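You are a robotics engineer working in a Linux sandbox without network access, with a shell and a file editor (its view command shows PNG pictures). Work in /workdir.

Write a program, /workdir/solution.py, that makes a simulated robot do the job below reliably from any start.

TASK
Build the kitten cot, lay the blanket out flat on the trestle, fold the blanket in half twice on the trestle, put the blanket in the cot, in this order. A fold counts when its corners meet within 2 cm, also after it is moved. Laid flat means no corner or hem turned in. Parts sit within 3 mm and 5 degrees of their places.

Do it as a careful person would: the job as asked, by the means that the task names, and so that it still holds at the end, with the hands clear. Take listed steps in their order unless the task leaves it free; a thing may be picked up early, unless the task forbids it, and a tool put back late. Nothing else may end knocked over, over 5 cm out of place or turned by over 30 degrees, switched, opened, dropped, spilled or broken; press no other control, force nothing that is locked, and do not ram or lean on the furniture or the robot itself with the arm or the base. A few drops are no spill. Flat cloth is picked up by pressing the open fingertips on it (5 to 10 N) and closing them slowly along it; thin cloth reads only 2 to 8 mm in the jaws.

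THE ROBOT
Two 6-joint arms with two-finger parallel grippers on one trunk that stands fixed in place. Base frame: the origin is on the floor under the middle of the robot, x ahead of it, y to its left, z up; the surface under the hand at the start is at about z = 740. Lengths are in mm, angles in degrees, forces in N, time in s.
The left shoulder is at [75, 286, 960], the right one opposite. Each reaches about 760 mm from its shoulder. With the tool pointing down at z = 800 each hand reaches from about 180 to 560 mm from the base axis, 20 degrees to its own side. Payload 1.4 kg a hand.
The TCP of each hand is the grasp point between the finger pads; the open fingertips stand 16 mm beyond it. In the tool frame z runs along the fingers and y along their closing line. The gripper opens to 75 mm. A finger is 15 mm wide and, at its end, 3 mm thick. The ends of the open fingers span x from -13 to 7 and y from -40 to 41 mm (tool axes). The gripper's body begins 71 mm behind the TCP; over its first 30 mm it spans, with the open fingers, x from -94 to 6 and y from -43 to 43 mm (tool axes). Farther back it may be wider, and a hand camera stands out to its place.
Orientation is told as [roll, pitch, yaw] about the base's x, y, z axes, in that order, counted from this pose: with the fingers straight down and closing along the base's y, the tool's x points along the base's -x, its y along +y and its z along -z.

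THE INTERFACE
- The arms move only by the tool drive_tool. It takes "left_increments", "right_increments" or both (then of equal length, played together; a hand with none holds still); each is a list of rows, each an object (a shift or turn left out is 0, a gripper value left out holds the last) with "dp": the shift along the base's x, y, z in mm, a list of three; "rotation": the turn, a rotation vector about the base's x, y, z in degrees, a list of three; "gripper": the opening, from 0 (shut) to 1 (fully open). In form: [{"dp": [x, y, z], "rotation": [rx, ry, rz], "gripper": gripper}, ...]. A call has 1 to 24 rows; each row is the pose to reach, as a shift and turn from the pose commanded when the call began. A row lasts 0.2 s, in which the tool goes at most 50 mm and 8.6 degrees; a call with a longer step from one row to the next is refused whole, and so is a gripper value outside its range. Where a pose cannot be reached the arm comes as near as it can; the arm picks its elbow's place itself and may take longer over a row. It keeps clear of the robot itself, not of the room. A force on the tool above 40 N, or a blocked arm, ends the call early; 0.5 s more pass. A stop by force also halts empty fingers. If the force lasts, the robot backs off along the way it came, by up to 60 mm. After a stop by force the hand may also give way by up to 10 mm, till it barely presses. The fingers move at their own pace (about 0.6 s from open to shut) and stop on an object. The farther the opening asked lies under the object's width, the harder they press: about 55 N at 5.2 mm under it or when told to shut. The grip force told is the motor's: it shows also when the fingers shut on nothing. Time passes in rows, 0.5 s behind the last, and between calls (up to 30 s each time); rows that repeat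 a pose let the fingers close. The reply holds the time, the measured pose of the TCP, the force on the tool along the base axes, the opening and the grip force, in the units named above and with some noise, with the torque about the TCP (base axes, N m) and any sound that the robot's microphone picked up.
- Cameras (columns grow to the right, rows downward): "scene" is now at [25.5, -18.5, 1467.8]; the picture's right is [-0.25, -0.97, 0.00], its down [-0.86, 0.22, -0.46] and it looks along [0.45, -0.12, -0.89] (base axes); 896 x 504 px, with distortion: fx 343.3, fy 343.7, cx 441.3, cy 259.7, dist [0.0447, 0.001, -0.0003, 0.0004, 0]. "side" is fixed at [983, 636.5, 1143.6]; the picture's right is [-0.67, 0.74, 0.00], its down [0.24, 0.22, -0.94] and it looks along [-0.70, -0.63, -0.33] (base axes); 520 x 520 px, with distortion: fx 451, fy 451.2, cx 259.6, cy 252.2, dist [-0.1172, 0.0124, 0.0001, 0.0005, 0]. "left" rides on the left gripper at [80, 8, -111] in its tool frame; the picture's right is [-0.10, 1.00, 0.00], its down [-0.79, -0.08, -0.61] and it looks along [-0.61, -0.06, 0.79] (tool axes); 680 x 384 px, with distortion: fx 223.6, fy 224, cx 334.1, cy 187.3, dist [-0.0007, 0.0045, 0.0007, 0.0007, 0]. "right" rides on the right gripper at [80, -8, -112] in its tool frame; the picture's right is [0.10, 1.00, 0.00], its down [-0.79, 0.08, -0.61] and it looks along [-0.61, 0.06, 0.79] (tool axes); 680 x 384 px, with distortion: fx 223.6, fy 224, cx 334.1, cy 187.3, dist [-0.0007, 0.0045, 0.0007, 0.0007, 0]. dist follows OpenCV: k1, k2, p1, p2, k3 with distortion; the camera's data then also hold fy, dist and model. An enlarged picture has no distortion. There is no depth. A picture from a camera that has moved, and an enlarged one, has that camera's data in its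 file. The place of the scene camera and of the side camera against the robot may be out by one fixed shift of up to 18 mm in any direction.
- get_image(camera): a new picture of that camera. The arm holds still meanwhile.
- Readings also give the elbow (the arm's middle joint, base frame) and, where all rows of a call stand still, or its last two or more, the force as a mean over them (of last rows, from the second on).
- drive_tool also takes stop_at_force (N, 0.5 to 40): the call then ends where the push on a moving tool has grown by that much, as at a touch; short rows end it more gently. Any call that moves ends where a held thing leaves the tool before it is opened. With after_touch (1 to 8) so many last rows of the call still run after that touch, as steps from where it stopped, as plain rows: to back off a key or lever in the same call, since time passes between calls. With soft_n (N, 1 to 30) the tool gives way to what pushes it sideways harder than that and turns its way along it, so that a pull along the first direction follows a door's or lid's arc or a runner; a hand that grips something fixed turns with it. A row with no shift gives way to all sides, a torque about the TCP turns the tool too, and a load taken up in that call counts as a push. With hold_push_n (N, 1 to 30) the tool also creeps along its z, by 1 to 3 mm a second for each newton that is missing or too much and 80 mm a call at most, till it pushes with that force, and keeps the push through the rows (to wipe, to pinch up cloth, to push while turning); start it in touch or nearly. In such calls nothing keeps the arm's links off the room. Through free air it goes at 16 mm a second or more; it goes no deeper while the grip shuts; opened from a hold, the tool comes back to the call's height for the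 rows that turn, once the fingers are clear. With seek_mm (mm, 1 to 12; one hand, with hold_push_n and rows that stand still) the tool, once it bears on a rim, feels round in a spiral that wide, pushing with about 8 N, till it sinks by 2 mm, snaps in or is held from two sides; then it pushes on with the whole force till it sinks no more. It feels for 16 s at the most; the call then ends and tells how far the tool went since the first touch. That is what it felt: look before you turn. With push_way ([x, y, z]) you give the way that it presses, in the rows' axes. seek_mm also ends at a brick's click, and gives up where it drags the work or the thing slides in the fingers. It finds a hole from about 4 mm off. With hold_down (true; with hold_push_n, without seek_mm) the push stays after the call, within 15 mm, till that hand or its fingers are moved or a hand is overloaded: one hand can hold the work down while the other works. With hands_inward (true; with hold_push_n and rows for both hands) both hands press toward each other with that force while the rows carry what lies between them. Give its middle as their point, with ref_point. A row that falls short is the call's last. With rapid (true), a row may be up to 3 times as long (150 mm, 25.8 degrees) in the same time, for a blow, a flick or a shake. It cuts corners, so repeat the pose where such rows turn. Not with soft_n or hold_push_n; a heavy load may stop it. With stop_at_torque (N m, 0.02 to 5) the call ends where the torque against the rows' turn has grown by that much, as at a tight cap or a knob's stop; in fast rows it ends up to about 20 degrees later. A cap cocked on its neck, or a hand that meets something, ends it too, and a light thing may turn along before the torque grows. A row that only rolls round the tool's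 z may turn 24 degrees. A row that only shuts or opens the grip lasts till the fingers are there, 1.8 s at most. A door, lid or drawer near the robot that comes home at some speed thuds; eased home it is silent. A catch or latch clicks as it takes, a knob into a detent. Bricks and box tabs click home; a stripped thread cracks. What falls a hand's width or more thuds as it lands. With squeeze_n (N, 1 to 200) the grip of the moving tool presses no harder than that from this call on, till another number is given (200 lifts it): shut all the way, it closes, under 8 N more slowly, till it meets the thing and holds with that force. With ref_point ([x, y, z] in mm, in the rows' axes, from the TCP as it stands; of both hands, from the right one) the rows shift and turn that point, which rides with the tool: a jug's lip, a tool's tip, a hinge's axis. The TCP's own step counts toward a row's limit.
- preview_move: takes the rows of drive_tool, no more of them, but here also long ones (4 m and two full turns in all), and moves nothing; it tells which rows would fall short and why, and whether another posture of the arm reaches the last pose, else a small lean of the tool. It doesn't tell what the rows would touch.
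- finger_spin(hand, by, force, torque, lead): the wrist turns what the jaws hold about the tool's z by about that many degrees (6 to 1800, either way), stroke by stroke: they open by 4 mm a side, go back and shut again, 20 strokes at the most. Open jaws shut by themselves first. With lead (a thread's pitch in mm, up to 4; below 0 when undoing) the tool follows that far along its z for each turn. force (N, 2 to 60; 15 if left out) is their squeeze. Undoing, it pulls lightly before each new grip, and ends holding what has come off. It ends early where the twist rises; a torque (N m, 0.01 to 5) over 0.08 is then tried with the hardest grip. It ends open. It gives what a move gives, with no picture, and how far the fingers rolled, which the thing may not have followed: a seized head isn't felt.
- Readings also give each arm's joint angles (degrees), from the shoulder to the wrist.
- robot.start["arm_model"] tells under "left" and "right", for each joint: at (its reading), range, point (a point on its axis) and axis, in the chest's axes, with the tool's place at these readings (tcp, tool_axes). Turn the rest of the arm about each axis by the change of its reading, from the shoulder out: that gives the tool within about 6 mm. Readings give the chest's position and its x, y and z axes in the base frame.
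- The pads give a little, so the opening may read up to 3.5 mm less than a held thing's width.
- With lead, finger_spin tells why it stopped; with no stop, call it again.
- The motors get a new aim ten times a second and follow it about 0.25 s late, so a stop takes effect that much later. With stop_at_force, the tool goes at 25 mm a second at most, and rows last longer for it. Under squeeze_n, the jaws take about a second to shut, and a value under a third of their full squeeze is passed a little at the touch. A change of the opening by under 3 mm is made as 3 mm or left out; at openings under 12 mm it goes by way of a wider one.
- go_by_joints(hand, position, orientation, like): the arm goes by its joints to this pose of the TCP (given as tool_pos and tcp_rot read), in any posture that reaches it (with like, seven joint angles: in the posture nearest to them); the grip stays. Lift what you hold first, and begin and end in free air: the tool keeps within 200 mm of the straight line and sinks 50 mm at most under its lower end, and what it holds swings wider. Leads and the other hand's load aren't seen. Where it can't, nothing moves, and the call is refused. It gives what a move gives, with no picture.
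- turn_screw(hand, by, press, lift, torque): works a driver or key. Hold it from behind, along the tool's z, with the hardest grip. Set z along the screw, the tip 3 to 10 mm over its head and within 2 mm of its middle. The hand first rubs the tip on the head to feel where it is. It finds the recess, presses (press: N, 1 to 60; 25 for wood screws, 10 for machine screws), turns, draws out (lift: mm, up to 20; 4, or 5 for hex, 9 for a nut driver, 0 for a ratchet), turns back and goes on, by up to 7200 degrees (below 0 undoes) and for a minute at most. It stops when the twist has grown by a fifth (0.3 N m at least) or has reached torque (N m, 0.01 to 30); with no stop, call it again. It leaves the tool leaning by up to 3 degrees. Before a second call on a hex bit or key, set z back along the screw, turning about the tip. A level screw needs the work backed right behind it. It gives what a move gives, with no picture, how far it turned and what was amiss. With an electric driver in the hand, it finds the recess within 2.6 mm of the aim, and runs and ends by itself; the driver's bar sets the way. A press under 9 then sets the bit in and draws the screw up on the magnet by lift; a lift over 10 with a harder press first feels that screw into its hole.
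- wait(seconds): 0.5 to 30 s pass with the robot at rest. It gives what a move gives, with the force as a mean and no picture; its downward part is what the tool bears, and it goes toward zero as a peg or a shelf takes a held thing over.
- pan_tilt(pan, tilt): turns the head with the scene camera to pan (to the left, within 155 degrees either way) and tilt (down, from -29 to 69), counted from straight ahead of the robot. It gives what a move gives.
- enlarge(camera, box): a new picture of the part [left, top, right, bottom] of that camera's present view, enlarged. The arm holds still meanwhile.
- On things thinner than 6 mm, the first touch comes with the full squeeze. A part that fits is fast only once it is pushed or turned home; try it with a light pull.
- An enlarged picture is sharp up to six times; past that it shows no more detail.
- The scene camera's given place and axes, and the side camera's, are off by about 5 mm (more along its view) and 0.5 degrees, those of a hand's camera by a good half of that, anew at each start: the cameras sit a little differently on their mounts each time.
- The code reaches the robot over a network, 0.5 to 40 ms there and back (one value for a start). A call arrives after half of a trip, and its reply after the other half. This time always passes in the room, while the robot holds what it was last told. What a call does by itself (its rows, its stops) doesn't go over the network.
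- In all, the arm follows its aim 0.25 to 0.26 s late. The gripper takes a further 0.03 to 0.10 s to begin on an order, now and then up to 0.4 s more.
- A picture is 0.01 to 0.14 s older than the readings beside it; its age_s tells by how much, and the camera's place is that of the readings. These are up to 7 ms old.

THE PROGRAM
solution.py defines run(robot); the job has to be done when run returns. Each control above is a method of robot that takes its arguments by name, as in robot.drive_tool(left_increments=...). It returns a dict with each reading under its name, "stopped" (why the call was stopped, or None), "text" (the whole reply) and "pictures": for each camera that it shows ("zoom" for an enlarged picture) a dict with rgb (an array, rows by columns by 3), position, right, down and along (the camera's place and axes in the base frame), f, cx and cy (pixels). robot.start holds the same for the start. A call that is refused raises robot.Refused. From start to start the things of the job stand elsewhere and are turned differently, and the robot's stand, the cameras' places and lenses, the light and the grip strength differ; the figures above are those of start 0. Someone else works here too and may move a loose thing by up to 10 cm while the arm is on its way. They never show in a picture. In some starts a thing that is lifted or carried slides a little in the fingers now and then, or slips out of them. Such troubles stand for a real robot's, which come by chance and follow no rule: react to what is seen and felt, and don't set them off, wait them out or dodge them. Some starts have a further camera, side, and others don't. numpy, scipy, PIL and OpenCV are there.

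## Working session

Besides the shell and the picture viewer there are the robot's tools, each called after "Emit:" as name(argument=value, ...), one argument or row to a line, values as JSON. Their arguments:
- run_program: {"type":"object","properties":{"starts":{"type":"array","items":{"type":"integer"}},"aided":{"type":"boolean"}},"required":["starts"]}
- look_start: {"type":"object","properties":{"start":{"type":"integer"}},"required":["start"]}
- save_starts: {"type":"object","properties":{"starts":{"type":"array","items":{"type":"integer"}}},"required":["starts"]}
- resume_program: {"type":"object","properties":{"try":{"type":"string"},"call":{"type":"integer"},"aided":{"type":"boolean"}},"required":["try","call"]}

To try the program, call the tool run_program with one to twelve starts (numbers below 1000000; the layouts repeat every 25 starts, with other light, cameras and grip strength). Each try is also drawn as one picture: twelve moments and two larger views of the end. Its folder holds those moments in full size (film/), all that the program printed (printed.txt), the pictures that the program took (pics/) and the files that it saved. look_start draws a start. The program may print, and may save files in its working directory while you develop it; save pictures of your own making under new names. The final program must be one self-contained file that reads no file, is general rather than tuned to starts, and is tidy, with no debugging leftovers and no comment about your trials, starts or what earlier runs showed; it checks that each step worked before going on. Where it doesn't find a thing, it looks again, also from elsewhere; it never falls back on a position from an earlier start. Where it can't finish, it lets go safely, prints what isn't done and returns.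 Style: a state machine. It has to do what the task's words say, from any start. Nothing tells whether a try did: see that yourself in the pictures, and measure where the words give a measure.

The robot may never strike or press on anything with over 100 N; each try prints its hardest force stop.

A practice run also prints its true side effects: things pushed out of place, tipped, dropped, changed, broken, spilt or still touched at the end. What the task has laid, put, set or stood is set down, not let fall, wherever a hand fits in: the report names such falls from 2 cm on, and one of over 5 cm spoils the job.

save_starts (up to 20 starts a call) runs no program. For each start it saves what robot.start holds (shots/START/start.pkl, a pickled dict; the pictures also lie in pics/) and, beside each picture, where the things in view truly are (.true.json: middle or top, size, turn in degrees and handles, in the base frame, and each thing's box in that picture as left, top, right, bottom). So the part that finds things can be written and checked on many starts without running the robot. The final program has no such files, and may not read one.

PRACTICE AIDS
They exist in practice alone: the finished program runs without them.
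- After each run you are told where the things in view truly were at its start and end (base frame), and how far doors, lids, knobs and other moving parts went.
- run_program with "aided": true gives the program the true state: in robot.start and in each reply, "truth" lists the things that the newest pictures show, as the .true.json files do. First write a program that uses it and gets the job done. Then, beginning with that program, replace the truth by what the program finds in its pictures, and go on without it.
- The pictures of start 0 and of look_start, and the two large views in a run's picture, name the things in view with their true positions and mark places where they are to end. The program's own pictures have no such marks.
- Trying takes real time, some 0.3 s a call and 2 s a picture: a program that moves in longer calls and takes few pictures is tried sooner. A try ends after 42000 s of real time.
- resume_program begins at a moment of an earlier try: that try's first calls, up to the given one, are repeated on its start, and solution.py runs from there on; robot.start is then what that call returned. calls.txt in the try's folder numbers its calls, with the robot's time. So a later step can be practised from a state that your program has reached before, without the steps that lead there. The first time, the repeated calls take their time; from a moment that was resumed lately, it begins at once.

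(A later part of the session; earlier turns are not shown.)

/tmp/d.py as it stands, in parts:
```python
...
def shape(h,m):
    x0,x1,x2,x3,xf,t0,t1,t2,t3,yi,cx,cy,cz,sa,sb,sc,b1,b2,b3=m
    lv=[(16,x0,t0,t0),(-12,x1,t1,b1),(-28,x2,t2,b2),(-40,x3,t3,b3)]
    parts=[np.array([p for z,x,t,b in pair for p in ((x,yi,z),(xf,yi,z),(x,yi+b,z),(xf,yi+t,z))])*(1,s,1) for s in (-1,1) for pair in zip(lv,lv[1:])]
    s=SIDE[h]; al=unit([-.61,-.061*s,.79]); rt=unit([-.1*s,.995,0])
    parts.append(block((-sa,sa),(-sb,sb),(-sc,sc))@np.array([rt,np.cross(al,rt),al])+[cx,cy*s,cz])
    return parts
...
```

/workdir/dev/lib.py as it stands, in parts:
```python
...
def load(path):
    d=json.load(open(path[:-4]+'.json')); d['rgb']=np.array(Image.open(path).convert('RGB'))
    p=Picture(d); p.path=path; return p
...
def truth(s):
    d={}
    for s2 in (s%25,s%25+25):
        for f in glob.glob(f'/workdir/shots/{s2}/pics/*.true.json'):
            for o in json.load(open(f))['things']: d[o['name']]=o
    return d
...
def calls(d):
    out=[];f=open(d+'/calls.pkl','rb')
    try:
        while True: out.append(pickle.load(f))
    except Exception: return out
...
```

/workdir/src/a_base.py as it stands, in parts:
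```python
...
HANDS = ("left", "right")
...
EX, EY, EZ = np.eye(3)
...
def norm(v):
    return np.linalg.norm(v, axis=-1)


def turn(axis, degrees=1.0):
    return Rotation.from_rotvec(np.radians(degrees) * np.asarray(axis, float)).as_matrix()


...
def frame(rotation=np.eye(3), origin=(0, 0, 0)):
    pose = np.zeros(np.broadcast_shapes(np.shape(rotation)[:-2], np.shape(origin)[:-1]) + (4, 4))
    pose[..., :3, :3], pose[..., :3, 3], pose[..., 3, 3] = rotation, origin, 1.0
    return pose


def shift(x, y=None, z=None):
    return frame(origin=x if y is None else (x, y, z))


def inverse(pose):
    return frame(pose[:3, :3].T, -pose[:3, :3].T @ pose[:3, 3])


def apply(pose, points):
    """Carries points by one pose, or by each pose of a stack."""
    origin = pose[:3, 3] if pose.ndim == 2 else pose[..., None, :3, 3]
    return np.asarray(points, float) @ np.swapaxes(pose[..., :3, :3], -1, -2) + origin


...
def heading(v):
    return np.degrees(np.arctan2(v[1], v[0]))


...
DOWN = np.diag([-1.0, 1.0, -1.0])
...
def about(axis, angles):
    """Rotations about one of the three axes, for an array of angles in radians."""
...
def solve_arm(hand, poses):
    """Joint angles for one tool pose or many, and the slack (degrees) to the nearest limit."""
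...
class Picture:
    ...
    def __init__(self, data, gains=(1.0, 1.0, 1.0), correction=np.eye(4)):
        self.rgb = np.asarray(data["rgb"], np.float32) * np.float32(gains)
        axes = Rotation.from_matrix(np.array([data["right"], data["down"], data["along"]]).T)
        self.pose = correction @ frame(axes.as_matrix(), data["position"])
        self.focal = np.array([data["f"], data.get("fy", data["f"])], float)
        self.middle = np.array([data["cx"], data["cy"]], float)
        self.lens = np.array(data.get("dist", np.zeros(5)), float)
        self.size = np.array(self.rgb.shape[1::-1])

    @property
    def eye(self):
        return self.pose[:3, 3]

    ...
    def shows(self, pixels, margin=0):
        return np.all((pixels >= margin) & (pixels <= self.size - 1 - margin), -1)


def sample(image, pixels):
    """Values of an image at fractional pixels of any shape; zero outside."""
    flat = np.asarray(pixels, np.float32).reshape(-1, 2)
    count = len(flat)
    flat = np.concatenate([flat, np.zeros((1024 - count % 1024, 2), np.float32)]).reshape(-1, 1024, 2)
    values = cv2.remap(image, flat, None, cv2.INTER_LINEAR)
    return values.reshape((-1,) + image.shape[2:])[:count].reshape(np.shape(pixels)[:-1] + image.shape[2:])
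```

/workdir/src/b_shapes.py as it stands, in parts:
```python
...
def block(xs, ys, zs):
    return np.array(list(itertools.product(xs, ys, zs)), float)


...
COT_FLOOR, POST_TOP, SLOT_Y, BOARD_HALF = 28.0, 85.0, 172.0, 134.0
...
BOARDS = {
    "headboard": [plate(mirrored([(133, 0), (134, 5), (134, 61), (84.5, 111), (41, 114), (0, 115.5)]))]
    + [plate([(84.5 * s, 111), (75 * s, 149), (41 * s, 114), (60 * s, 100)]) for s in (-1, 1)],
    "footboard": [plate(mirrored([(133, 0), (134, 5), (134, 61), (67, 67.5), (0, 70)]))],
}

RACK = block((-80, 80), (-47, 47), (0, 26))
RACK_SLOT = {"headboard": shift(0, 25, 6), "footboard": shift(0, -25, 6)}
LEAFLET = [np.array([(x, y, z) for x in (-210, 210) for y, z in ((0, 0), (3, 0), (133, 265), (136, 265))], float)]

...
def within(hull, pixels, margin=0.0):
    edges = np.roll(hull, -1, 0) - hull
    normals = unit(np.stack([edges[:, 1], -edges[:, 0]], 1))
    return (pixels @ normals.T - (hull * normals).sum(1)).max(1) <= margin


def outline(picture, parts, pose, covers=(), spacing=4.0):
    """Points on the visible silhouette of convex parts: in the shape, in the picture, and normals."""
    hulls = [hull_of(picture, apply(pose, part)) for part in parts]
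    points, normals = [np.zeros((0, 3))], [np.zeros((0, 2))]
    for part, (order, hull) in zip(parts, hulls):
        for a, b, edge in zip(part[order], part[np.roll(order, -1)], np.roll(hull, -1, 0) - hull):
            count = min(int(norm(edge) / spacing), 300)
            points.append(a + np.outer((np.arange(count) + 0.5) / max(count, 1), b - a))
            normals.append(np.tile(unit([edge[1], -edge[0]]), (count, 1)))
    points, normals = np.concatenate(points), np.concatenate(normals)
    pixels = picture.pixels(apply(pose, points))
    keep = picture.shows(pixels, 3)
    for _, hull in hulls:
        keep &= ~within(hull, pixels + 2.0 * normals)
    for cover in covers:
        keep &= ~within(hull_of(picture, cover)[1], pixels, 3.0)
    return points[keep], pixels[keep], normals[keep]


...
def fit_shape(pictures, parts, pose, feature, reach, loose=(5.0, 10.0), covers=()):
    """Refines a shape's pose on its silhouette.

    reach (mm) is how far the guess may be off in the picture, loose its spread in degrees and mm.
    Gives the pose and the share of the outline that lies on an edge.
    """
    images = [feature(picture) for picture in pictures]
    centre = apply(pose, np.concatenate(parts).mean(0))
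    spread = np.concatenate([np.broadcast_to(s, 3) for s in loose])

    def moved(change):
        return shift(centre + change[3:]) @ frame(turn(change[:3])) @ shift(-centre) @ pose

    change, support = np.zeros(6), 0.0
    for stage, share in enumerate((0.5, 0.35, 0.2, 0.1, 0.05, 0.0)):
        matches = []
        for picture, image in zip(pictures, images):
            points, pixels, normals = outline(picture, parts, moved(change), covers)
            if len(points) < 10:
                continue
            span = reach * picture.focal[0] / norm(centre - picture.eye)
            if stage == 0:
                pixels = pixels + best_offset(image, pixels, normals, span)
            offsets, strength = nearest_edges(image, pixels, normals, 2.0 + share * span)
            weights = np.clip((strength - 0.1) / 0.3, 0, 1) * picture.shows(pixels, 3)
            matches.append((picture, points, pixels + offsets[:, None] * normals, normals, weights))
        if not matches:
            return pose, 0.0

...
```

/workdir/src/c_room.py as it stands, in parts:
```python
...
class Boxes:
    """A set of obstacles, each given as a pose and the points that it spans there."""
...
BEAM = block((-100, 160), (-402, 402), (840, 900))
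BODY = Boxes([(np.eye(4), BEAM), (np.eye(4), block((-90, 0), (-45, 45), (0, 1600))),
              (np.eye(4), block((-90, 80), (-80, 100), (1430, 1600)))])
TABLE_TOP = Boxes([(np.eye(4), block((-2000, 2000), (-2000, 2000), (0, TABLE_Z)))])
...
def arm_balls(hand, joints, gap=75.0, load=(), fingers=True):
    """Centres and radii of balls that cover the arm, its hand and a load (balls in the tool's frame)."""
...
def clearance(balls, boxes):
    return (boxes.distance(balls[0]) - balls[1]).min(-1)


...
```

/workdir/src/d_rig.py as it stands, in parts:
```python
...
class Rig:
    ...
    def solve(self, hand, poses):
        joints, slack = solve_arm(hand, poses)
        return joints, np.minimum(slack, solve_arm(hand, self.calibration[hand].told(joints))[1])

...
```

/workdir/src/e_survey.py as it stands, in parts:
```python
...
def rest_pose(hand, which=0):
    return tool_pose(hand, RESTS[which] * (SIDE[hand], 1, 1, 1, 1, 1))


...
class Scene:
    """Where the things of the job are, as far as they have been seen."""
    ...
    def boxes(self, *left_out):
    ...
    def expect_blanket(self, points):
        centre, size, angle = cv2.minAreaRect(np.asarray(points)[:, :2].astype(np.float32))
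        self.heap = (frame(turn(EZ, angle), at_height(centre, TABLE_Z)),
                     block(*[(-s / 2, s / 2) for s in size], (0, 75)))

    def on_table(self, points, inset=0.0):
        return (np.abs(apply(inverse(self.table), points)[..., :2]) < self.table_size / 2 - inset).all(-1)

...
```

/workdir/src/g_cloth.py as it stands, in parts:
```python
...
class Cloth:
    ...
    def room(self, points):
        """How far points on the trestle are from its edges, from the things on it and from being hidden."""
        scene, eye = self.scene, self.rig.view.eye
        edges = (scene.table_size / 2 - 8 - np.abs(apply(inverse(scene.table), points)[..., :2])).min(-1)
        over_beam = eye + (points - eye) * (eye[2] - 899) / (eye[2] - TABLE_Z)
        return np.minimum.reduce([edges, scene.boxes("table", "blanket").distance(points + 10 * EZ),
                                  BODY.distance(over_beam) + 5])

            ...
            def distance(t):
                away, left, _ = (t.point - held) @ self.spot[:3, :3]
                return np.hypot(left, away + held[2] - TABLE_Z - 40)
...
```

View /tmp/m.png

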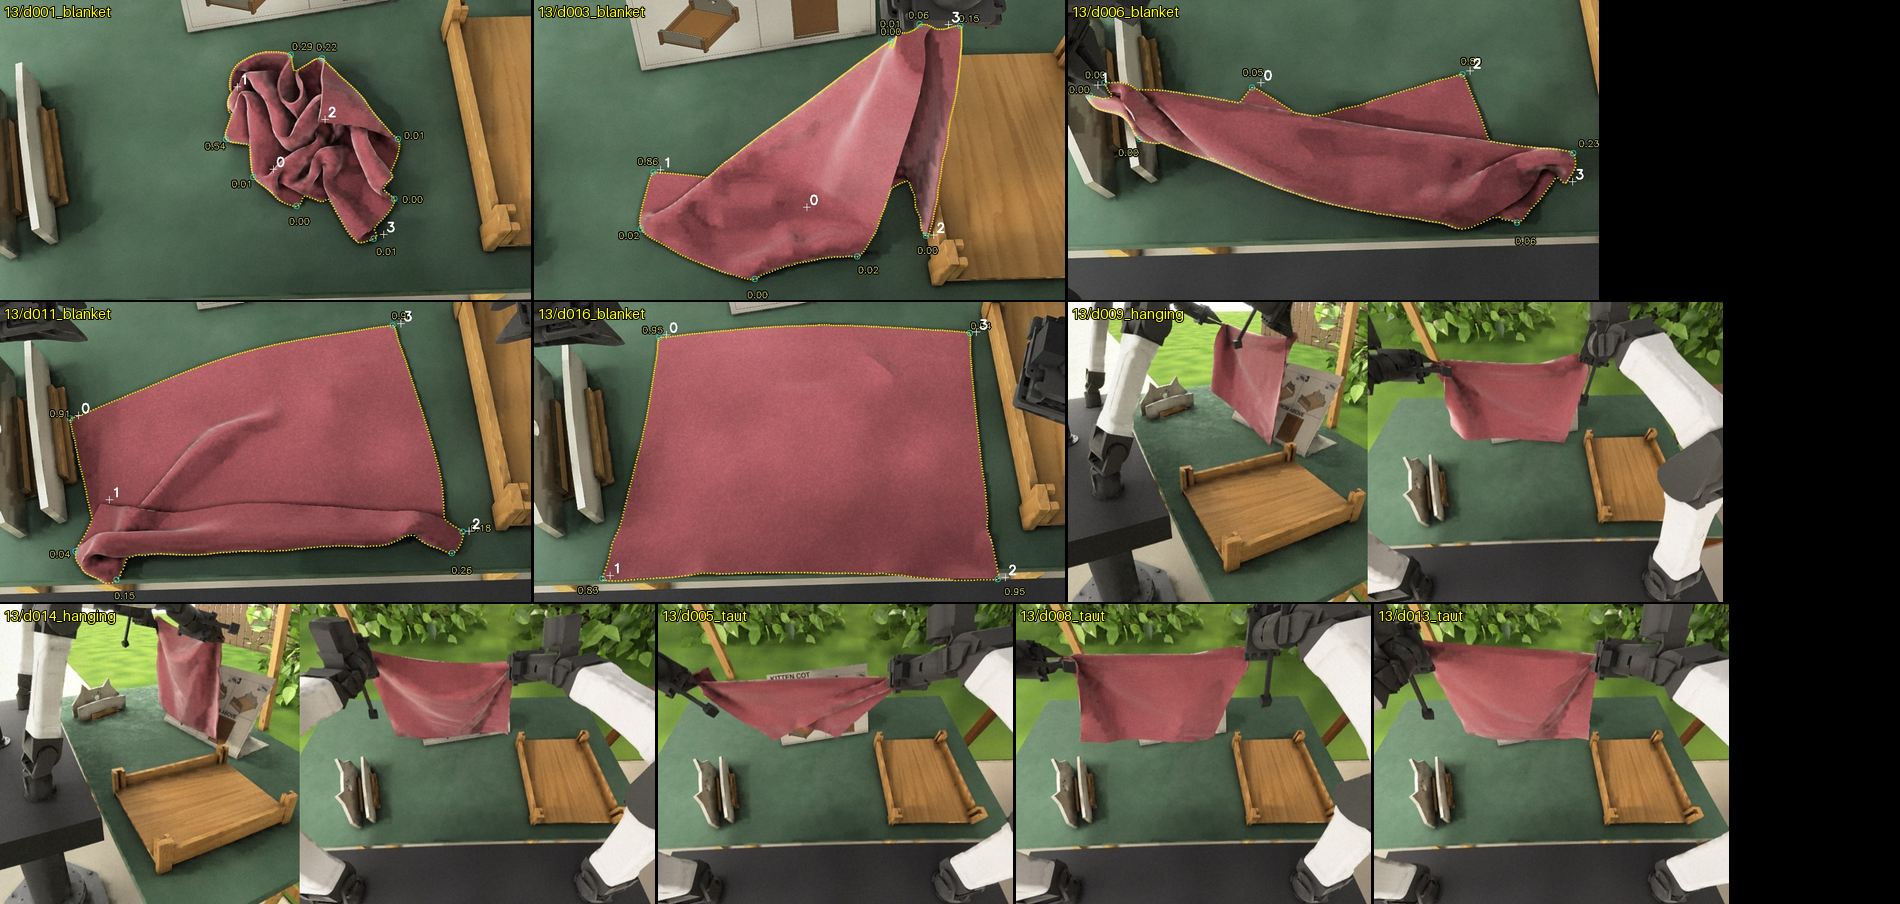

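View /workdir/start0/pics/000_scene.png

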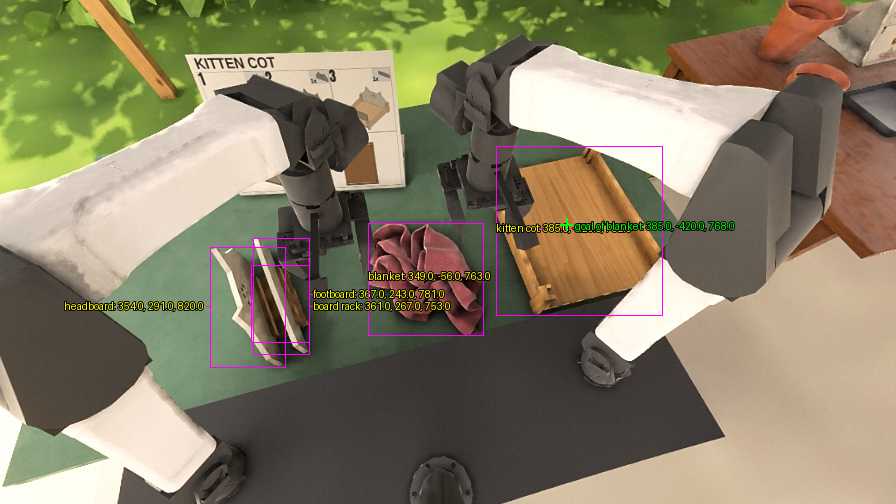

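View /workdir/start0/pics/000_side.png

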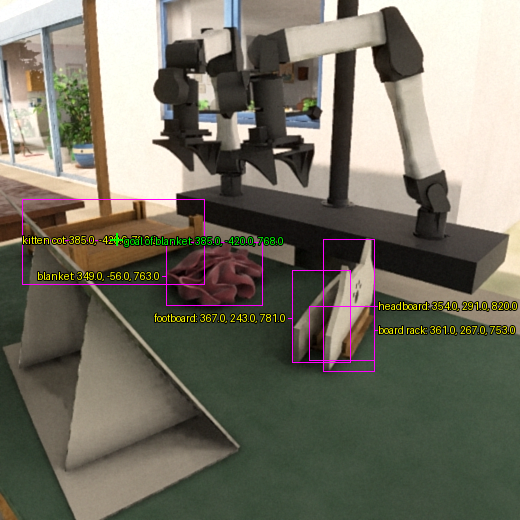

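```bash
cd /workdir && cp -r src bak/src_b && cat dev/layouts.py && cat > /tmp/t.py <<'E'
import sys; sys.path.insert(0,'/workdir/dev')
from lib import *
for n,name,k,r,t in calls('/workdir/runs/012_start10'):
    if n in (74,75,78):
        for h in HANDS:
            P=frame(Rotation.from_euler("xyz", r[h + "_tcp_rot"], True).as_matrix()@DOWN,r[h+'_tool_pos']); q=solve_arm(h,P)[0]
            b=arm_balls(h,q,r[h+'_finger_gap']); d=BODY.distance(b[0])-b[1]
            print(n,h,P[:3,3],P[:3,2],P[:3,0],q,d.argmin(),d.min().round(1))
L=pickle.load(open('/workdir/dev/layouts.pkl','rb'))
for s,l in sorted(L.items()):
    T=inverse(l['table'])
    print(s,l['table'][:2,3].round(),round(heading(l['table'][:3,0])),'cot',l['cot'][:2,3].round(),*[(k,(T@l[k])[:2,3].round().tolist(),round(heading((T@l[k])[:3,0]))) for k in ('rack','leaflet')])
E
python3 /tmp/t.py
```

```text
import sys; sys.path.insert(0,'/workdir/dev')
from lib import *
def layout(s):
    T=truth(s); F=lambda o,k,dy=0: frame(turn(EZ,T[o]['yaw']+dy),at_height(T[o][k],740))
    L={'table':F('trestle','top',90),'cot':F('cot','top'),'rack':F('board rack','centre')}
    if 'cot leaflet' in T: L['leaflet']=F('cot leaflet','centre')@shift(0,-88,0)
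    else:
        best=(None,-1)
        for s2 in (s,s+25):
            for f in glob.glob(f'/workdir/shots/{s2}/pics/*scene.png'):
                p=load(f); g=type('G',(),{})(); g.view=p; g.gains=np.ones(3); sc=Scene(g); sc.balance_colours(); p.rgb*=g.gains.astype(np.float32)
                m=colour_masks(p); ev=m['white'].astype(np.float32)-(m['green']|m['lawn']|m['cloth'])
                r=search_shape(p,LEAFLET,ev,apply(L['table'],block(np.arange(0,180,20),np.arange(-200,400,20),[0])),heading(L['table'][:3,0])-90+np.arange(-24,25,8))
                if r[1]>best[1]: best=r
        L['leaflet']=best[0]; L['guess']=best[1]
    return L
if __name__=='__main__':
    LL={s:layout(s) for s in range(25)}; pickle.dump(LL,open('/workdir/dev/layouts.pkl','wb'))
    ims=[]
    for s,L in LL.items():
        k=4; px=lambda p:np.stack([(850-p[...,1])/k,(950-p[...,0])/k],-1)
        im=np.full((250,420,3),255,np.uint8); free=np.zeros(im.shape[:2],np.uint8)
        def poly(P,c,col,f):
            h=(cv2.convexHull(px(apply(P,c)).astype(np.float32))*8).astype(np.int32); cv2.fillConvexPoly(im,h,col,8,3); cv2.fillConvexPoly(free,h,f,8,3)
        poly(L['table'],block((-370,370),(-690,690),[0]),(150,200,170),1); poly(np.eye(4),block((-100,196),(-513,513),[0]),(170,170,170),0);poly(np.eye(4),BEAM,(60,60,60),0)
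        poly(L['cot'],np.concatenate(COT),(220,160,80),0); poly(L['rack'],RACK,(160,100,40),0); poly(L['leaflet'],block((-210,210),(0,190),[0]),(90,90,220),0)
        for h in HANDS: cv2.circle(im,tuple(px(ARM_BASE[h]).astype(int)),530//k,(0,0,0),1)
        dist=cv2.distanceTransform(free,cv2.DIST_L2,5)*k-cv2.distanceTransform(1-free,cv2.DIST_L2,5)*k
        rim=np.concatenate([block((-180,180),np.linspace(-220,220,23),[0]),block(np.linspace(-180,180,19),(-220,0,220),[0])])
        C=block(np.arange(300,520,5),np.arange(-300,500,5),[0]); best=(-1e9,)
        for a in range(-90,90,3):
            m=sample(dist,px(C[:,None]+rim@turn(EZ,a).T)).min(1); sc=np.minimum(m,25)-0.02*norm(C-(380,0,0))-0.03*abs(a); i=sc.argmax()
            if sc[i]>best[0]: best=(sc[i],m[i],C[i],a)
        cv2.polylines(im,[px(best[2]+np.array([(-180,-220,0),(180,-220,0),(180,220,0),(-180,220,0)])@turn(EZ,best[3]).T).astype(np.int32)],True,(220,0,0),1)
        ims.append(label(im,f"{s} m={best[1]:.0f} {best[2][:2]} {best[3]} {L.get('guess',1):.1f}"))
    mosaic(ims,5,w=380)Traceback (most recent call last):
  File "/tmp/t.py", line 6, in <module>
    P=frame(Rotation.from_euler("xyz", r[h + "_tcp_rot"], True).as_matrix()@DOWN,r[h+'_tool_pos']); q=solve_arm(h,P)[0]
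                                       ~^^^^^^^^^^^^^^^^
KeyError: 'left_tcp_rot'
```

```bash
cd /workdir && sed -i 's/if n in (74,75,78):/if n in (75,78):/' /tmp/t.py && python3 /tmp/t.py; python3 - <<'E'
import sys; sys.path.insert(0,'/workdir/dev')
from lib import *
T=truth(0)
for k,v in T.items(): print(k,{a:b for a,b in v.items() if a not in ('name','box')})
E
python3 dev/layouts.py
```

```text
75 left [204.7 230.2 777.3] [-0.4  0.  -0.9] [-0.2 -1.   0.1] [ -7.6  19.9 140.9  41.2  -2.2  83.2] 8 33.0
75 right [ 193.7 -208.8  763.7] [-0.4 -0.6 -0.7] [-0.7  0.7 -0.2] [ 34.2  43.6 118.1  64.1 -14.7 -93.9] 14 10.8
78 left [187.8 250.6 791. ] [-0.5 -0.2 -0.9] [-0.6 -0.6  0.5] [  3.8  26.4 137.   45.  -10.8  38. ] 27 20.5
78 right [ 184.4 -223.7  778.7] [-0.5 -0.6 -0.6] [-0.6  0.7 -0.3] [  33.8   42.   120.    68.3  -16.5 -100.2] 14 8.4
0 [530.   0.] 0 cot [ 385. -420.] ('rack', [-169.0, 267.0], 15) ('leaflet', [132.0, 128.0], -99)
1 [580. -50.] 0 cot [ 435. -470.] ('rack', [-99.0, 363.0], 25) ('leaflet', [106.0, 45.0], -88)
2 [ 630. -100.] 0 cot [ 485. -520.] ('rack', [-206.0, 356.0], 17) ('leaflet', [141.0, 195.0], -78)
3 [481. 410.] 45 cot [675.  11.] ('rack', [-156.0, 419.0], 10) ('leaflet', [92.0, 22.0], -97)
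4 [580. -50.] 0 cot [ 435. -470.] ('rack', [-98.0, 274.0], -26) ('leaflet', [129.0, 147.0], -101)
5 [580.  50.] 0 cot [ 435. -370.] ('rack', [-132.0, 260.0], 25) ('leaflet', [136.0, 212.0], -100)
6 [516. 375.] 45 cot [711. -25.] ('rack', [-90.0, 359.0], 18) ('leaflet', [119.0, -19.0], -76)
7 [ 580. -150.] 0 cot [ 435. -570.] ('rack', [-189.0, 349.0], -14) ('leaflet', [144.0, 119.0], -92)
8 [516. 375.] 45 cot [711. -25.] ('rack', [-42.0, 378.0], -29) ('leaflet', [148.0, 217.0], -89)
9 [ 580. -150.] 0 cot [ 435. -570.] ('rack', [-214.0, 371.0], 12) ('leaflet', [92.0, 49.0], -73)
10 [530.   0.] 0 cot [ 385. -420.] ('rack', [-70.0, 438.0], -6) ('leaflet', [110.0, 111.0], -76)
11 [ 630. -100.] 0 cot [ 485. -520.] ('rack', [-92.0, 332.0], 7) ('leaflet', [151.0, 22.0], -79)
12 [ 630. -100.] 0 cot [ 485. -520.] ('rack', [-193.0, 307.0], 12) ('leaflet', [88.0, 129.0], -84)
13 [580.  50.] 0 cot [ 435. -370.] ('rack', [-193.0, 361.0], 20) ('leaflet', [111.0, -31.0], -80)
14 [580. -50.] 0 cot [ 435. -470.] ('rack', [-145.0, 406.0], 6) ('leaflet', [61.0, 94.0], -75)
15 [ 630. -100.] 0 cot [ 485. -520.] ('rack', [-101.0, 390.0], -15) ('leaflet', [87.0, 45.0], -81)
16 [580.  50.] 0 cot [ 435. -370.] ('rack', [-166.0, 286.0], -15) ('leaflet', [106.0, -24.0], -88)
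17 [580.  50.] 0 cot [ 435. -370.] ('rack', [-137.0, 312.0], 30) ('leaflet', [54.0, 198.0], -85)
18 [580. -50.] 0 cot [ 435. -470.] ('rack', [-48.0, 435.0], -5) ('leaflet', [75.0, -24.0], -82)
19 [ 580. -250.] 0 cot [ 435. -670.] ('rack', [-188.0, 421.0], -30) ('leaflet', [106.0, 91.0], -73)
20 [ 630. -100.] 0 cot [ 485. -520.] ('rack', [-171.0, 315.0], -1) ('leaflet', [101.0, 130.0], -95)
21 [ 580. -150.] 0 cot [ 435. -570.] ('rack', [-120.0, 275.0], -9) ('leaflet', [147.0, 147.0], -87)
22 [580.  50.] 0 cot [ 435. -370.] ('rack', [-102.0, 290.0], 3) ('leaflet', [82.0, 0.0], -82)
23 [ 530. -150.] 0 cot [ 385. -570.] ('rack', [-96.0, 406.0], 13) ('leaflet', [43.0, 38.0], -97)
24 [ 530. -100.] 0 cot [ 385. -520.] ('rack', [-162.0, 327.0], -11) ('leaflet', [56.0, 71.0], -77)
headboard {'centre': [354.0, 291.0, 820.0], 'size': [268.0, 9.0, 149.0], 'yaw': 15.0, 'tilt': 0, 'foot_top_z': [746.0, 895.0]}
footboard {'centre': [367.0, 243.0, 781.0], 'size': [268.0, 9.0, 70.0], 'yaw': 15.0, 'tilt': 0, 'foot_top_z': [746.0, 816.0]}
blanket {'centre': [349.0, -56.0, 763.0], 'corners': [[295.0, -177.0, 763.0], [473.0, 3.0, 785.0], [357.0, 62.0, 752.0], [186.0, -128.0, 744.0]], 'top_z': 807.0, 'own_corners': [[323.0, 18.0, 747.0], [434.0, 46.0, 752.0], [327.0, -59.0, 794.0], [191.0, -143.0, 743.0]], 'lies_open': 0.22}
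trestle {'top': [530.0, 0.0, 740.0], 'size': [1380.0, 740.0], 'yaw': -90.0}
cot {'top': [385.0, -420.0, 768.0], 'size': [266.0, 328.0], 'yaw': -90.0}
board rack {'centre': [361.0, 267.0, 753.0], 'size': [160.0, 94.0, 26.0], 'yaw': 15.0, 'tilt': 0, 'foot_top_z': [740.0, 766.0]}
kitten cot {'centre': [385.0, -420.0, 782.0], 'size': [298.0, 376.0, 85.0], 'yaw': -90.0, 'tilt': 0, 'foot_top_z': [740.0, 825.0]}
```

View /tmp/m.png

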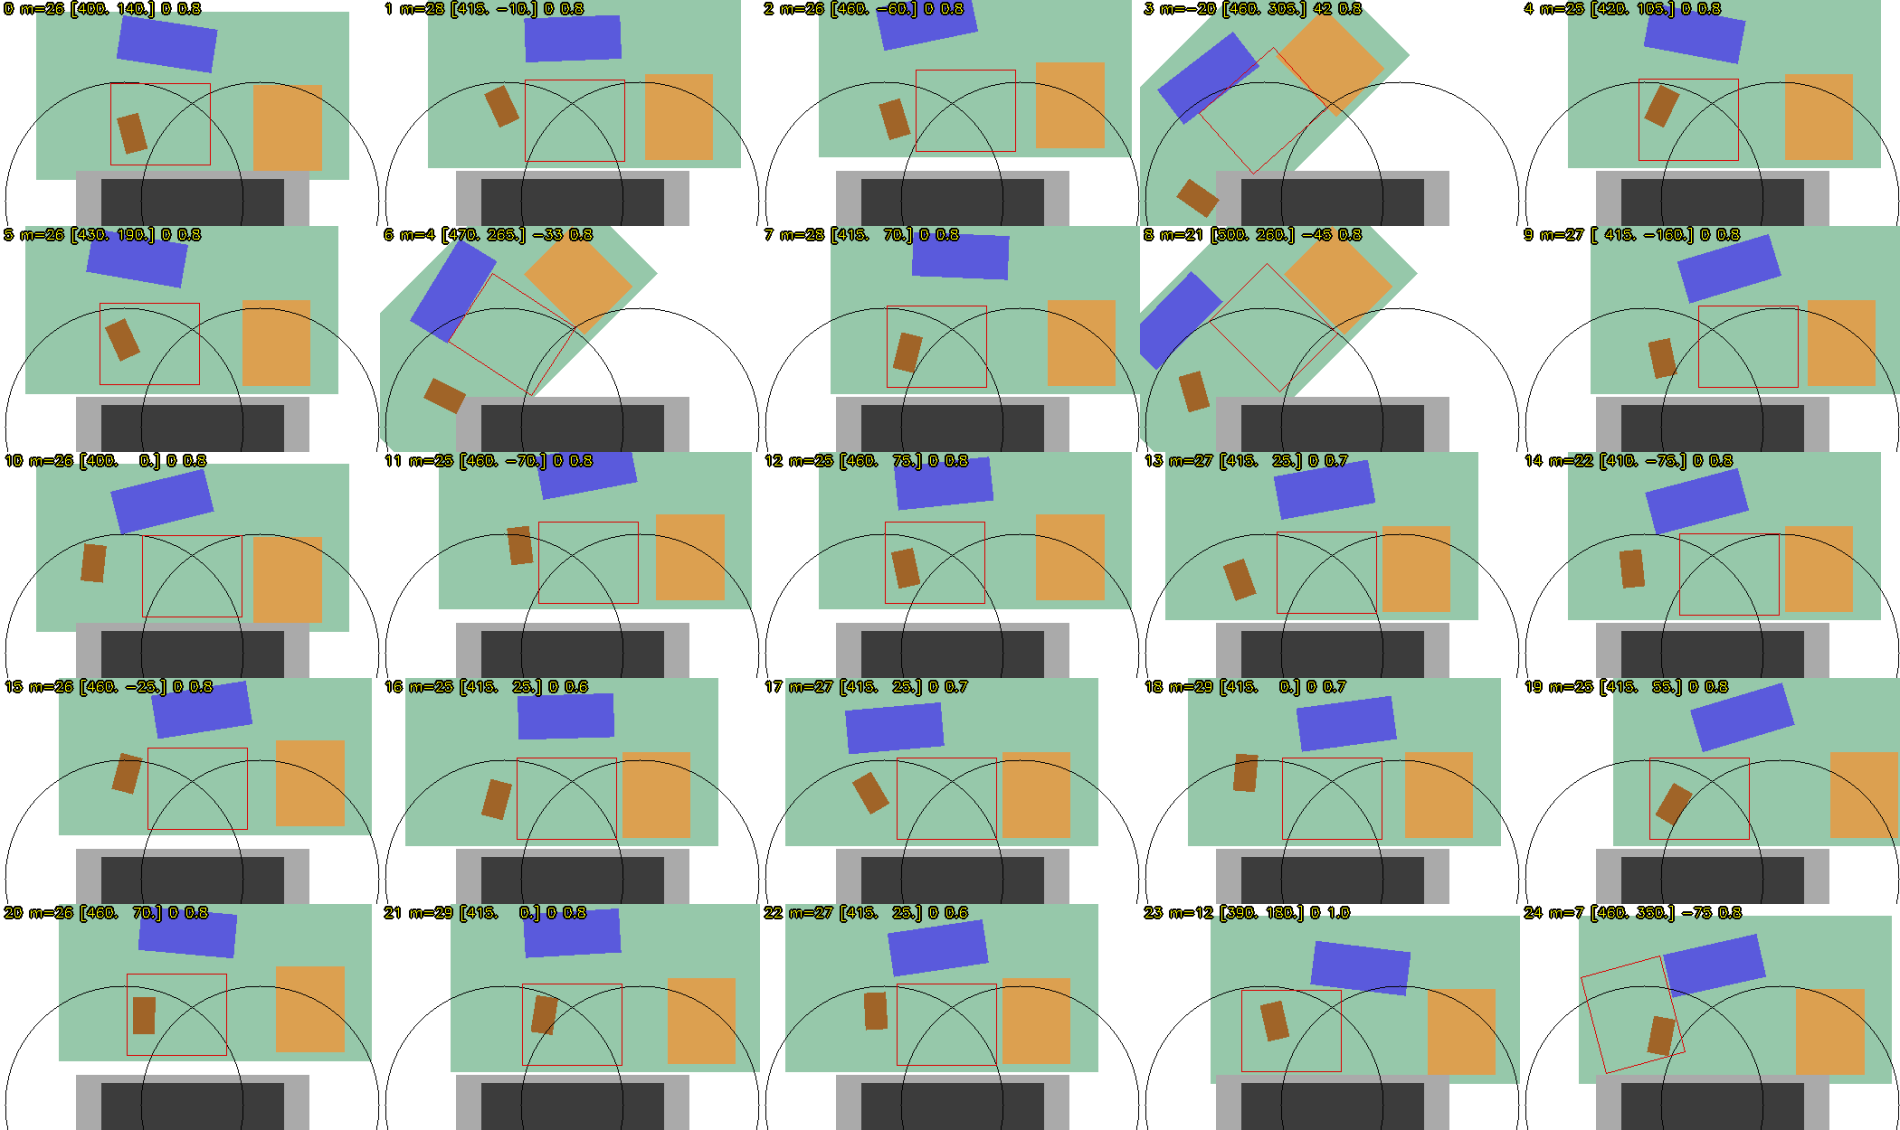

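```bash
cd /workdir && python3 - <<'E'
import re
def sub(f,a,b,n=1):
    s=open(f).read(); assert s.count(a)>=1,(f,a); open(f,'w').write(s.replace(a,b) if n==0 else s.replace(a,b,n))
# hidden mask on pictures, fit in the shape's own frame
sub('src/a_base.py','''        self.size = np.array(self.rgb.shape[1::-1])
''','''        self.size = np.array(self.rgb.shape[1::-1])
        self.hidden = np.zeros(self.rgb.shape[:2], bool)
''')
sub('src/b_shapes.py','''    keep = picture.shows(pixels, 3)
''','''    keep = picture.shows(pixels, 3) & (sample(picture.hidden.view(np.uint8), pixels) == 0)
''')
sub('src/b_shapes.py','''    centre = apply(pose, np.concatenate(parts).mean(0))
''','''    centre = np.concatenate(parts).mean(0)
''')
sub('src/b_shapes.py','''        return shift(centre + change[3:]) @ frame(turn(change[:3])) @ shift(-centre) @ pose
''','''        return pose @ frame(turn(change[:3]), centre + change[3:]) @ shift(-centre)
''')
sub('src/b_shapes.py','norm(centre - picture.eye)','norm(apply(pose, centre) - picture.eye)')
sub('src/b_shapes.py','loose its spread in degrees and mm.','loose its spread in degrees and mm (own axes).')
sub('src/c_room.py','''BODY = Boxes([(np.eye(4), BEAM), (np.eye(4), block((-90, 0), (-45, 45), (0, 1600))),
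              (np.eye(4), block((-90, 80), (-80, 100), (1430, 1600)))])''','''BODY = Boxes((np.eye(4), part) for part in (block((-100, 170), (-412, 412), (830, 910)),
                                            block((-90, 0), (-45, 45), (0, 1600)),
                                            block((-90, 80), (-80, 100), (1430, 1600))))''')
sub('src/g_cloth.py','BODY.distance(over_beam) + 5','BODY.distance(over_beam) + 15')
E
git mv 2>/dev/null; mv src/g_cloth.py src/h_cloth.py
cat > src/g_build.py <<'E'


# ---------------------------------------------------------------- building the cot

SEATS = {"headboard": shift(0, SLOT_Y, COT_FLOOR), "footboard": shift(0, -SLOT_Y, COT_FLOOR)}
ENTRY = POST_TOP - COT_FLOOR
FEET = block((-138, 138), (-SLOT_Y, SLOT_Y), [0])
JAWS = 34.0


def plate_grasps(xs, zs, tilts):
    """Tool poses that close on the faces of an upright plate, in the plate's frame."""
    x, z, tilt, flip = np.array(list(itertools.product(xs, zs, tilts, (0, 180))), float).T
    return frame(about(1, np.radians(tilt)) @ DOWN @ about(2, np.radians(flip)), np.c_[x, 0 * x, z])


def on_board(name, points):
    flat = points.reshape(-1, 3)[:, ::2]
    hulls = [cv2.convexHull(part[:, ::2].astype(np.float32))[:, 0] for part in BOARDS[name]]
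    return np.any([within(hull, flat) for hull in hulls], 0).reshape(points.shape[:-1])


def board_points(name, step):
    points = block(np.linspace(-130, 130, round(260 / step) + 1), [0], np.arange(4, 150, step))
    return points[on_board(name, points)]


def board_grasps(name):
    """The grasps that have the pads on a board and keep its edge off the palm."""
    grasps = plate_grasps(range(-120, 121, 15), range(22, 135, 9), range(-96, 97, 12))
    pads = apply(grasps, [(6, 0, 17), (-6, 0, 17), (6, 0, -8), (-14, 0, -8)])
    grasps = grasps[(on_board(name, pads) & ((norm(pads - PAW) > 22) | (name != "headboard"))).all(1)]
    x, _, z = np.moveaxis((board_points(name, 7) - grasps[:, None, :3, 3]) @ grasps[:, :3, :3], -1, 0)
    return grasps[(z > np.where((x > -112) & (x < 22), -30, -80)).all(1)]


def strain(rig, hand, poses, boxes, opening=JAWS, margin=2.0):
    """How near tool poses are to the arm's limits and to obstacles; infinite where they can't be taken."""
    joints, slack = rig.solve(hand, poses)
    costs, fits = np.full(slack.shape, np.inf), slack > 3
    room = clearance(arm_balls(hand, joints[fits], opening), boxes) - margin
    costs[fits] = np.where(room > 0, (np.maximum(14 - slack[fits], 0) / 6) ** 2 + (np.maximum(10 - room, 0) / 8) ** 2, np.inf)
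    return costs


def grasp_costs(rig, hand, place, grasps, lift, boxes):
    """The cost of taking a thing from a place, or setting it down there, with each grasp."""
    poses = np.array([place @ grasps, shift(lift * EZ) @ place @ grasps, place @ grasps @ shift(-45 * EZ)])
    costs = np.full(len(grasps), np.inf)
    fits = (solve_arm(hand, poses)[1] > 3).all(0)
    costs[fits] = strain(rig, hand, poses[:, fits], boxes).max(0) + (grasps[fits, 0, 3] / 130) ** 2
    return costs


def drags(rng, count, longest):
    """Random pulls on the cot's rails: where each takes hold, and the cot's poses as it slides."""
    holds = np.c_[rng.choice([-141.5, 141.5], count), rng.uniform(-125, 125, count), np.full(count, 50)]
    pulls = about(2, rng.uniform(0, 2 * np.pi, count))[..., 0] * rng.uniform(0, longest / 4, (count, 1))
    angles = np.cross(holds, pulls)[:, 2] / 195 ** 2
    step = frame(about(2, angles / 2)) @ frame(about(2, angles / 2), pulls)
    return holds, np.stack([np.linalg.matrix_power(step, k) for k in range(5)], 1)
E
python3 - <<'E'
s=open('/workdir/src/b_shapes.py').read()
s=s.replace('''}

RACK = block''','''}
PAW = np.array([0.0, 0.0, 72.0])
RACK = block''')
open('/workdir/src/b_shapes.py','w').write(s)
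E
cat >> dev/lib.py <<'E'
class Ideal:
    """offline robot: goes exactly where told"""
    class Refused(Exception): pass
    def __init__(s,pan=-4):
        s.P={h:rest_pose(h,2) for h in HANDS}; s.G={h:75. for h in HANDS}; s.t=0; s.rows=[]
        a=turn(EZ,pan)@turn(EY,55)
        s.start=s.r(); s.start['pictures']={'scene':dict(rgb=np.zeros((504,896,3)),position=[27,-3,1468],right=-a[:,1],down=-a[:,2],along=a[:,0],f=343,cx=448,cy=252)}
    def r(s):
        d={'stopped':None,'t':s.t,'text':''}
        for h in HANDS:
            d[h+'_tool_pos']=s.P[h][:3,3].copy(); d[h+'_tcp_rot']=Rotation.from_matrix(s.P[h][:3,:3]@DOWN).as_euler('xyz',True); d[h+'_finger_gap']=max(s.G[h],8); d[h+'_contact_force']=[0,0,0]
        return d
    def drive_tool(s,**k):
        for h in HANDS:
            if h+'_increments' in k:
                rows=k[h+'_increments']; P=s.P[h]; n=len(rows)
                for row in rows:
                    s.P[h]=frame(turn(row.get('rotation',[0,0,0]))@P[:3,:3],P[:3,3]+row['dp']); s.G[h]=row.get('gripper',s.G[h]/75)*75; s.rows.append((h,s.P[h]))
        s.t+=0.2*n+0.5
        return s.r()
def offline(s):
    L=pickle.load(open('/workdir/dev/layouts.pkl','rb'))[s]
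    g=Rig(Ideal(heading(L['table'][:3,0])-4)); sc=Scene(g)
    sc.table,sc.table_size,sc.cot,sc.rack,sc.leaflet=L['table'],np.array([740.,1380]),L['cot'],L['rack'],L['leaflet']
    sc.boards={n:sc.rack@RACK_SLOT[n] for n in BOARDS}; sc.expect_blanket(truth(s)['blanket']['corners'])
    return g,sc
def sub(f,a,b):
    f='/workdir/src/'+[x for x in os.listdir('/workdir/src') if x.startswith(f)][0]; s=open(f).read(); assert s.count(a)==1,(f,s.count(a),a); open(f,'w').write(s.replace(a,b))
E
cat > /tmp/t.py <<'E'
import sys; sys.path.insert(0,'/workdir/dev')
from lib import *
G={n:board_grasps(n) for n in BOARDS}; print({n:len(g) for n,g in G.items()})
for s in range(25):
    g,sc=offline(s); out=[]; t=time.time()
    for n in BOARDS:
        out.append([round(float(grasp_costs(g,h,sc.boards[n],G[n],40,sc.boxes(n,'headboard')).min()),1) for h in HANDS])
    for n in BOARDS:
        out.append([round(float(grasp_costs(g,h,sc.cot@SEATS[n],G[n],ENTRY+12,sc.boxes(n,'headboard')).min()),1) for h in HANDS])
    print(s,sc.cot[:2,3],out,round(time.time()-t,2))
E
python3 /tmp/t.py
```

```text
{'headboard': 258, 'footboard': 334}
0 [ 385. -420.] [[0.1, inf], [0.0, inf], [inf, inf], [inf, 0.0]] 0.04
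1 [ 435. -470.] [[0.1, 0.5], [0.0, 0.9], [inf, inf], [inf, 0.0]] 0.04
2 [ 485. -520.] [[0.1, inf], [0.0, 2.3], [inf, inf], [inf, 0.0]] 0.03
3 [675.  11.] [[0.1, inf], [0.0, inf], [0.3, inf], [0.2, 0.1]] 0.03
4 [ 435. -470.] [[0.1, inf], [0.0, inf], [inf, inf], [inf, 0.0]] 0.03
5 [ 435. -370.] [[0.1, 0.3], [0.0, inf], [inf, inf], [2.2, 0.0]] 0.04
6 [711. -25.] [[0.1, inf], [0.0, inf], [inf, inf], [0.9, 0.5]] 0.02
7 [ 435. -570.] [[0.1, inf], [0.0, inf], [inf, inf], [inf, 0.0]] 0.03
8 [711. -25.] [[0.1, inf], [0.0, inf], [inf, inf], [0.9, 0.5]] 0.04
9 [ 435. -570.] [[0.1, inf], [0.0, inf], [inf, inf], [inf, 0.0]] 0.04
10 [ 385. -420.] [[0.1, inf], [0.0, inf], [inf, inf], [inf, 0.0]] 0.03
11 [ 485. -520.] [[0.1, 0.3], [0.0, 0.9], [inf, inf], [inf, 0.0]] 0.03
12 [ 485. -520.] [[0.1, inf], [0.0, 0.2], [inf, inf], [inf, 0.0]] 0.03
13 [ 435. -370.] [[0.1, inf], [0.0, inf], [inf, inf], [2.2, 0.0]] 0.03
14 [ 435. -470.] [[0.1, inf], [0.0, inf], [inf, inf], [inf, 0.0]] 0.03
15 [ 485. -520.] [[0.1, inf], [0.0, inf], [inf, inf], [inf, 0.0]] 0.03
16 [ 435. -370.] [[0.1, inf], [0.0, inf], [inf, inf], [2.2, 0.0]] 0.03
17 [ 435. -370.] [[0.1, inf], [0.0, 1.2], [inf, inf], [2.2, 0.0]] 0.04
18 [ 435. -470.] [[0.1, inf], [0.0, inf], [inf, inf], [inf, 0.0]] 0.03
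19 [ 435. -670.] [[0.1, inf], [0.0, inf], [inf, 1.0], [inf, 0.0]] 0.02
20 [ 485. -520.] [[0.1, 2.9], [0.0, 2.1], [inf, inf], [inf, 0.0]] 0.03
21 [ 435. -570.] [[0.1, 0.2], [0.0, 0.1], [inf, inf], [inf, 0.0]] 0.04
22 [ 435. -370.] [[0.1, inf], [0.0, inf], [inf, inf], [2.2, 0.0]] 0.03
23 [ 385. -570.] [[0.1, inf], [0.0, inf], [inf, 0.2], [inf, 0.0]] 0.04
24 [ 385. -520.] [[0.1, inf], [0.0, inf], [inf, 0.5], [inf, 0.0]] 0.03
```

```bash
cd /workdir && cat > /tmp/e.py <<'E'
import sys; sys.path.insert(0,'/workdir/dev')
from lib import *
sub('g','(x < 22), -30, -80)','(x < 22), -42, -85)')
E
python3 /tmp/e.py; cat > /tmp/t.py <<'E'
import sys; sys.path.insert(0,'/workdir/dev')
from lib import *
G={n:board_grasps(n) for n in BOARDS}; print({n:len(g) for n,g in G.items()})
RIM=np.concatenate([block((-149,149),np.linspace(-188,188,9),[20]),block(np.linspace(-149,149,7),(-188,188),[20])])
for s in range(25):
    g,sc=offline(s); t=time.time()
    holds,P=drags(np.random.default_rng(0),1500,110); E=sc.cot@P[:,-1]
    ok=sc.on_table(apply(E,FEET),8).all(1)&(sc.boxes('cot','table').distance(apply(E,RIM)).min(1)>5)
    res=[]
    for i in np.flatnonzero(ok)[:300]:
        sc.cot=E[i]
        c=[min((float(grasp_costs(g,h,sc.cot@SEATS[n],G[n],ENTRY+12,sc.boxes(*BOARDS)).min()),h) for h in HANDS) for n in ['headboard']]
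        d=norm(apply(P[i,-1],FEET)-FEET).max()
        res.append((sum(x[0] for x in c)+(d/100)**2,i,c,d))
    b=min(res); i=b[1]; sc.cot=E[i]; cs=grasp_costs(g,b[2][0][1],sc.cot@SEATS['headboard'],G['headboard'],ENTRY+12,sc.boxes(*BOARDS)); k=cs.argmin()
    print(s,ok.sum(),round(b[2][0][0],1),b[2][0][1],round(b[3]),holds[i],P[i,-1,:2,3],round(heading(P[i,-1,:3,0])),(cs<2).sum(),G['headboard'][k,:3,3],G['headboard'][k,:3,2],round(time.time()-t,1))
E
python3 /tmp/t.py
```

```text
{'headboard': 516, 'footboard': 600}
0 1012 0.2 right 49 [-141.5  102.7   50. ] [  6.4 -30.1] 6 60 [-60.  -0. 103.] [ 0.6  0.  -0.8] 1.2
1 1083 0.1 right 57 [-141.5  -94.1   50. ] [ 19.4 -21.2] 7 55 [-45.  -0. 103.] [ 1.   0.  -0.3] 0.9
2 1121 0.7 right 72 [-141.5  -92.5   50. ] [ 26.9 -24.6] 9 12 [-75.  -0.  76.] [ 1.   0.  -0.3] 0.7
3 908 0.2 left 2 [-141.5   39.4   50. ] [-0.5 -1. ] 0 15 [-60.  -0. 103.] [ 1.   0.  -0.1] 2.0
4 1126 0.1 right 57 [-141.5  -94.1   50. ] [ 19.4 -21.2] 7 55 [-45.  -0. 103.] [ 1.   0.  -0.3] 0.9
5 1128 0.6 left 113 [-141.5   41.7   50. ] [-78.1 -24.2] 9 6 [-90.  -0.  76.] [ 1.   0.  -0.1] 0.7
6 1128 0.2 left 37 [-141.5  -37.    50. ] [-16.5 -19.3] 3 16 [-60.  -0. 103.] [ 1.   0.  -0.1] 1.4
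7 1109 0.1 right 31 [-141.5 -117.9   50. ] [ -3.2 -19.5] 3 41 [-45.  -0. 103.] [ 1.   0.  -0.3] 1.4
8 1128 0.2 left 37 [-141.5  -37.    50. ] [-16.5 -19.3] 3 16 [-60.  -0. 103.] [ 1.   0.  -0.1] 1.4
9 945 0.1 right 31 [-141.5 -117.9   50. ] [ -3.2 -19.5] 3 41 [-45.  -0. 103.] [ 1.   0.  -0.3] 1.4
10 927 0.2 right 49 [-141.5  102.7   50. ] [  6.4 -30.1] 6 60 [-60.  -0. 103.] [ 0.6  0.  -0.8] 1.3
11 1128 0.7 right 72 [-141.5  -92.5   50. ] [ 26.9 -24.6] 9 12 [-75.  -0.  76.] [ 1.   0.  -0.3] 0.7
12 871 0.7 right 72 [-141.5  -92.5   50. ] [ 26.9 -24.6] 9 12 [-75.  -0.  76.] [ 1.   0.  -0.3] 0.8
13 1009 1.8 right 97 [-141.5  -94.3   50. ] [ 55.1 -11. ] 11 2 [-75.  -0.  67.] [ 0.6  0.  -0.8] 0.7
14 987 0.1 right 57 [-141.5  -94.1   50. ] [ 19.4 -21.2] 7 55 [-45.  -0. 103.] [ 1.   0.  -0.3] 1.0
15 1050 0.7 right 72 [-141.5  -92.5   50. ] [ 26.9 -24.6] 9 12 [-75.  -0.  76.] [ 1.   0.  -0.3] 0.7
16 1118 0.6 left 113 [-141.5   41.7   50. ] [-78.1 -24.2] 9 6 [-90.  -0.  76.] [ 1.   0.  -0.1] 0.7
17 1126 0.7 left 113 [-141.5   41.7   50. ] [-78.1 -24.2] 9 3 [-75.  -0.  85.] [ 1.   0.  -0.1] 0.7
18 954 0.1 right 57 [-141.5  -94.1   50. ] [ 19.4 -21.2] 7 55 [-45.  -0. 103.] [ 1.   0.  -0.3] 1.0
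19 969 0.1 right 31 [-141.5 -117.9   50. ] [ -3.2 -19.5] 3 30 [-45.  -0. 103.] [ 1.   0.  -0.3] 1.7
20 1076 0.7 right 72 [-141.5  -92.5   50. ] [ 26.9 -24.6] 9 12 [-75.  -0.  76.] [ 1.   0.  -0.3] 0.8
21 1124 0.1 right 31 [-141.5 -117.9   50. ] [ -3.2 -19.5] 3 41 [-45.  -0. 103.] [ 1.   0.  -0.3] 1.5
22 1087 1.8 right 97 [-141.5  -94.3   50. ] [ 55.1 -11. ] 11 2 [-75.  -0.  67.] [ 0.6  0.  -0.8] 0.7
23 1017 0.1 right 0 [141.5 115.1  50. ] [ 0. -0.] 0 56 [-45.  -0. 103.] [ 1.   0.  -0.3] 3.8
24 1028 0.1 right 5 [-141.5  107.5   50. ] [-2.2 -1. ] 1 60 [-45.  -0. 103.] [ 1.   0.  -0.3] 3.3
```

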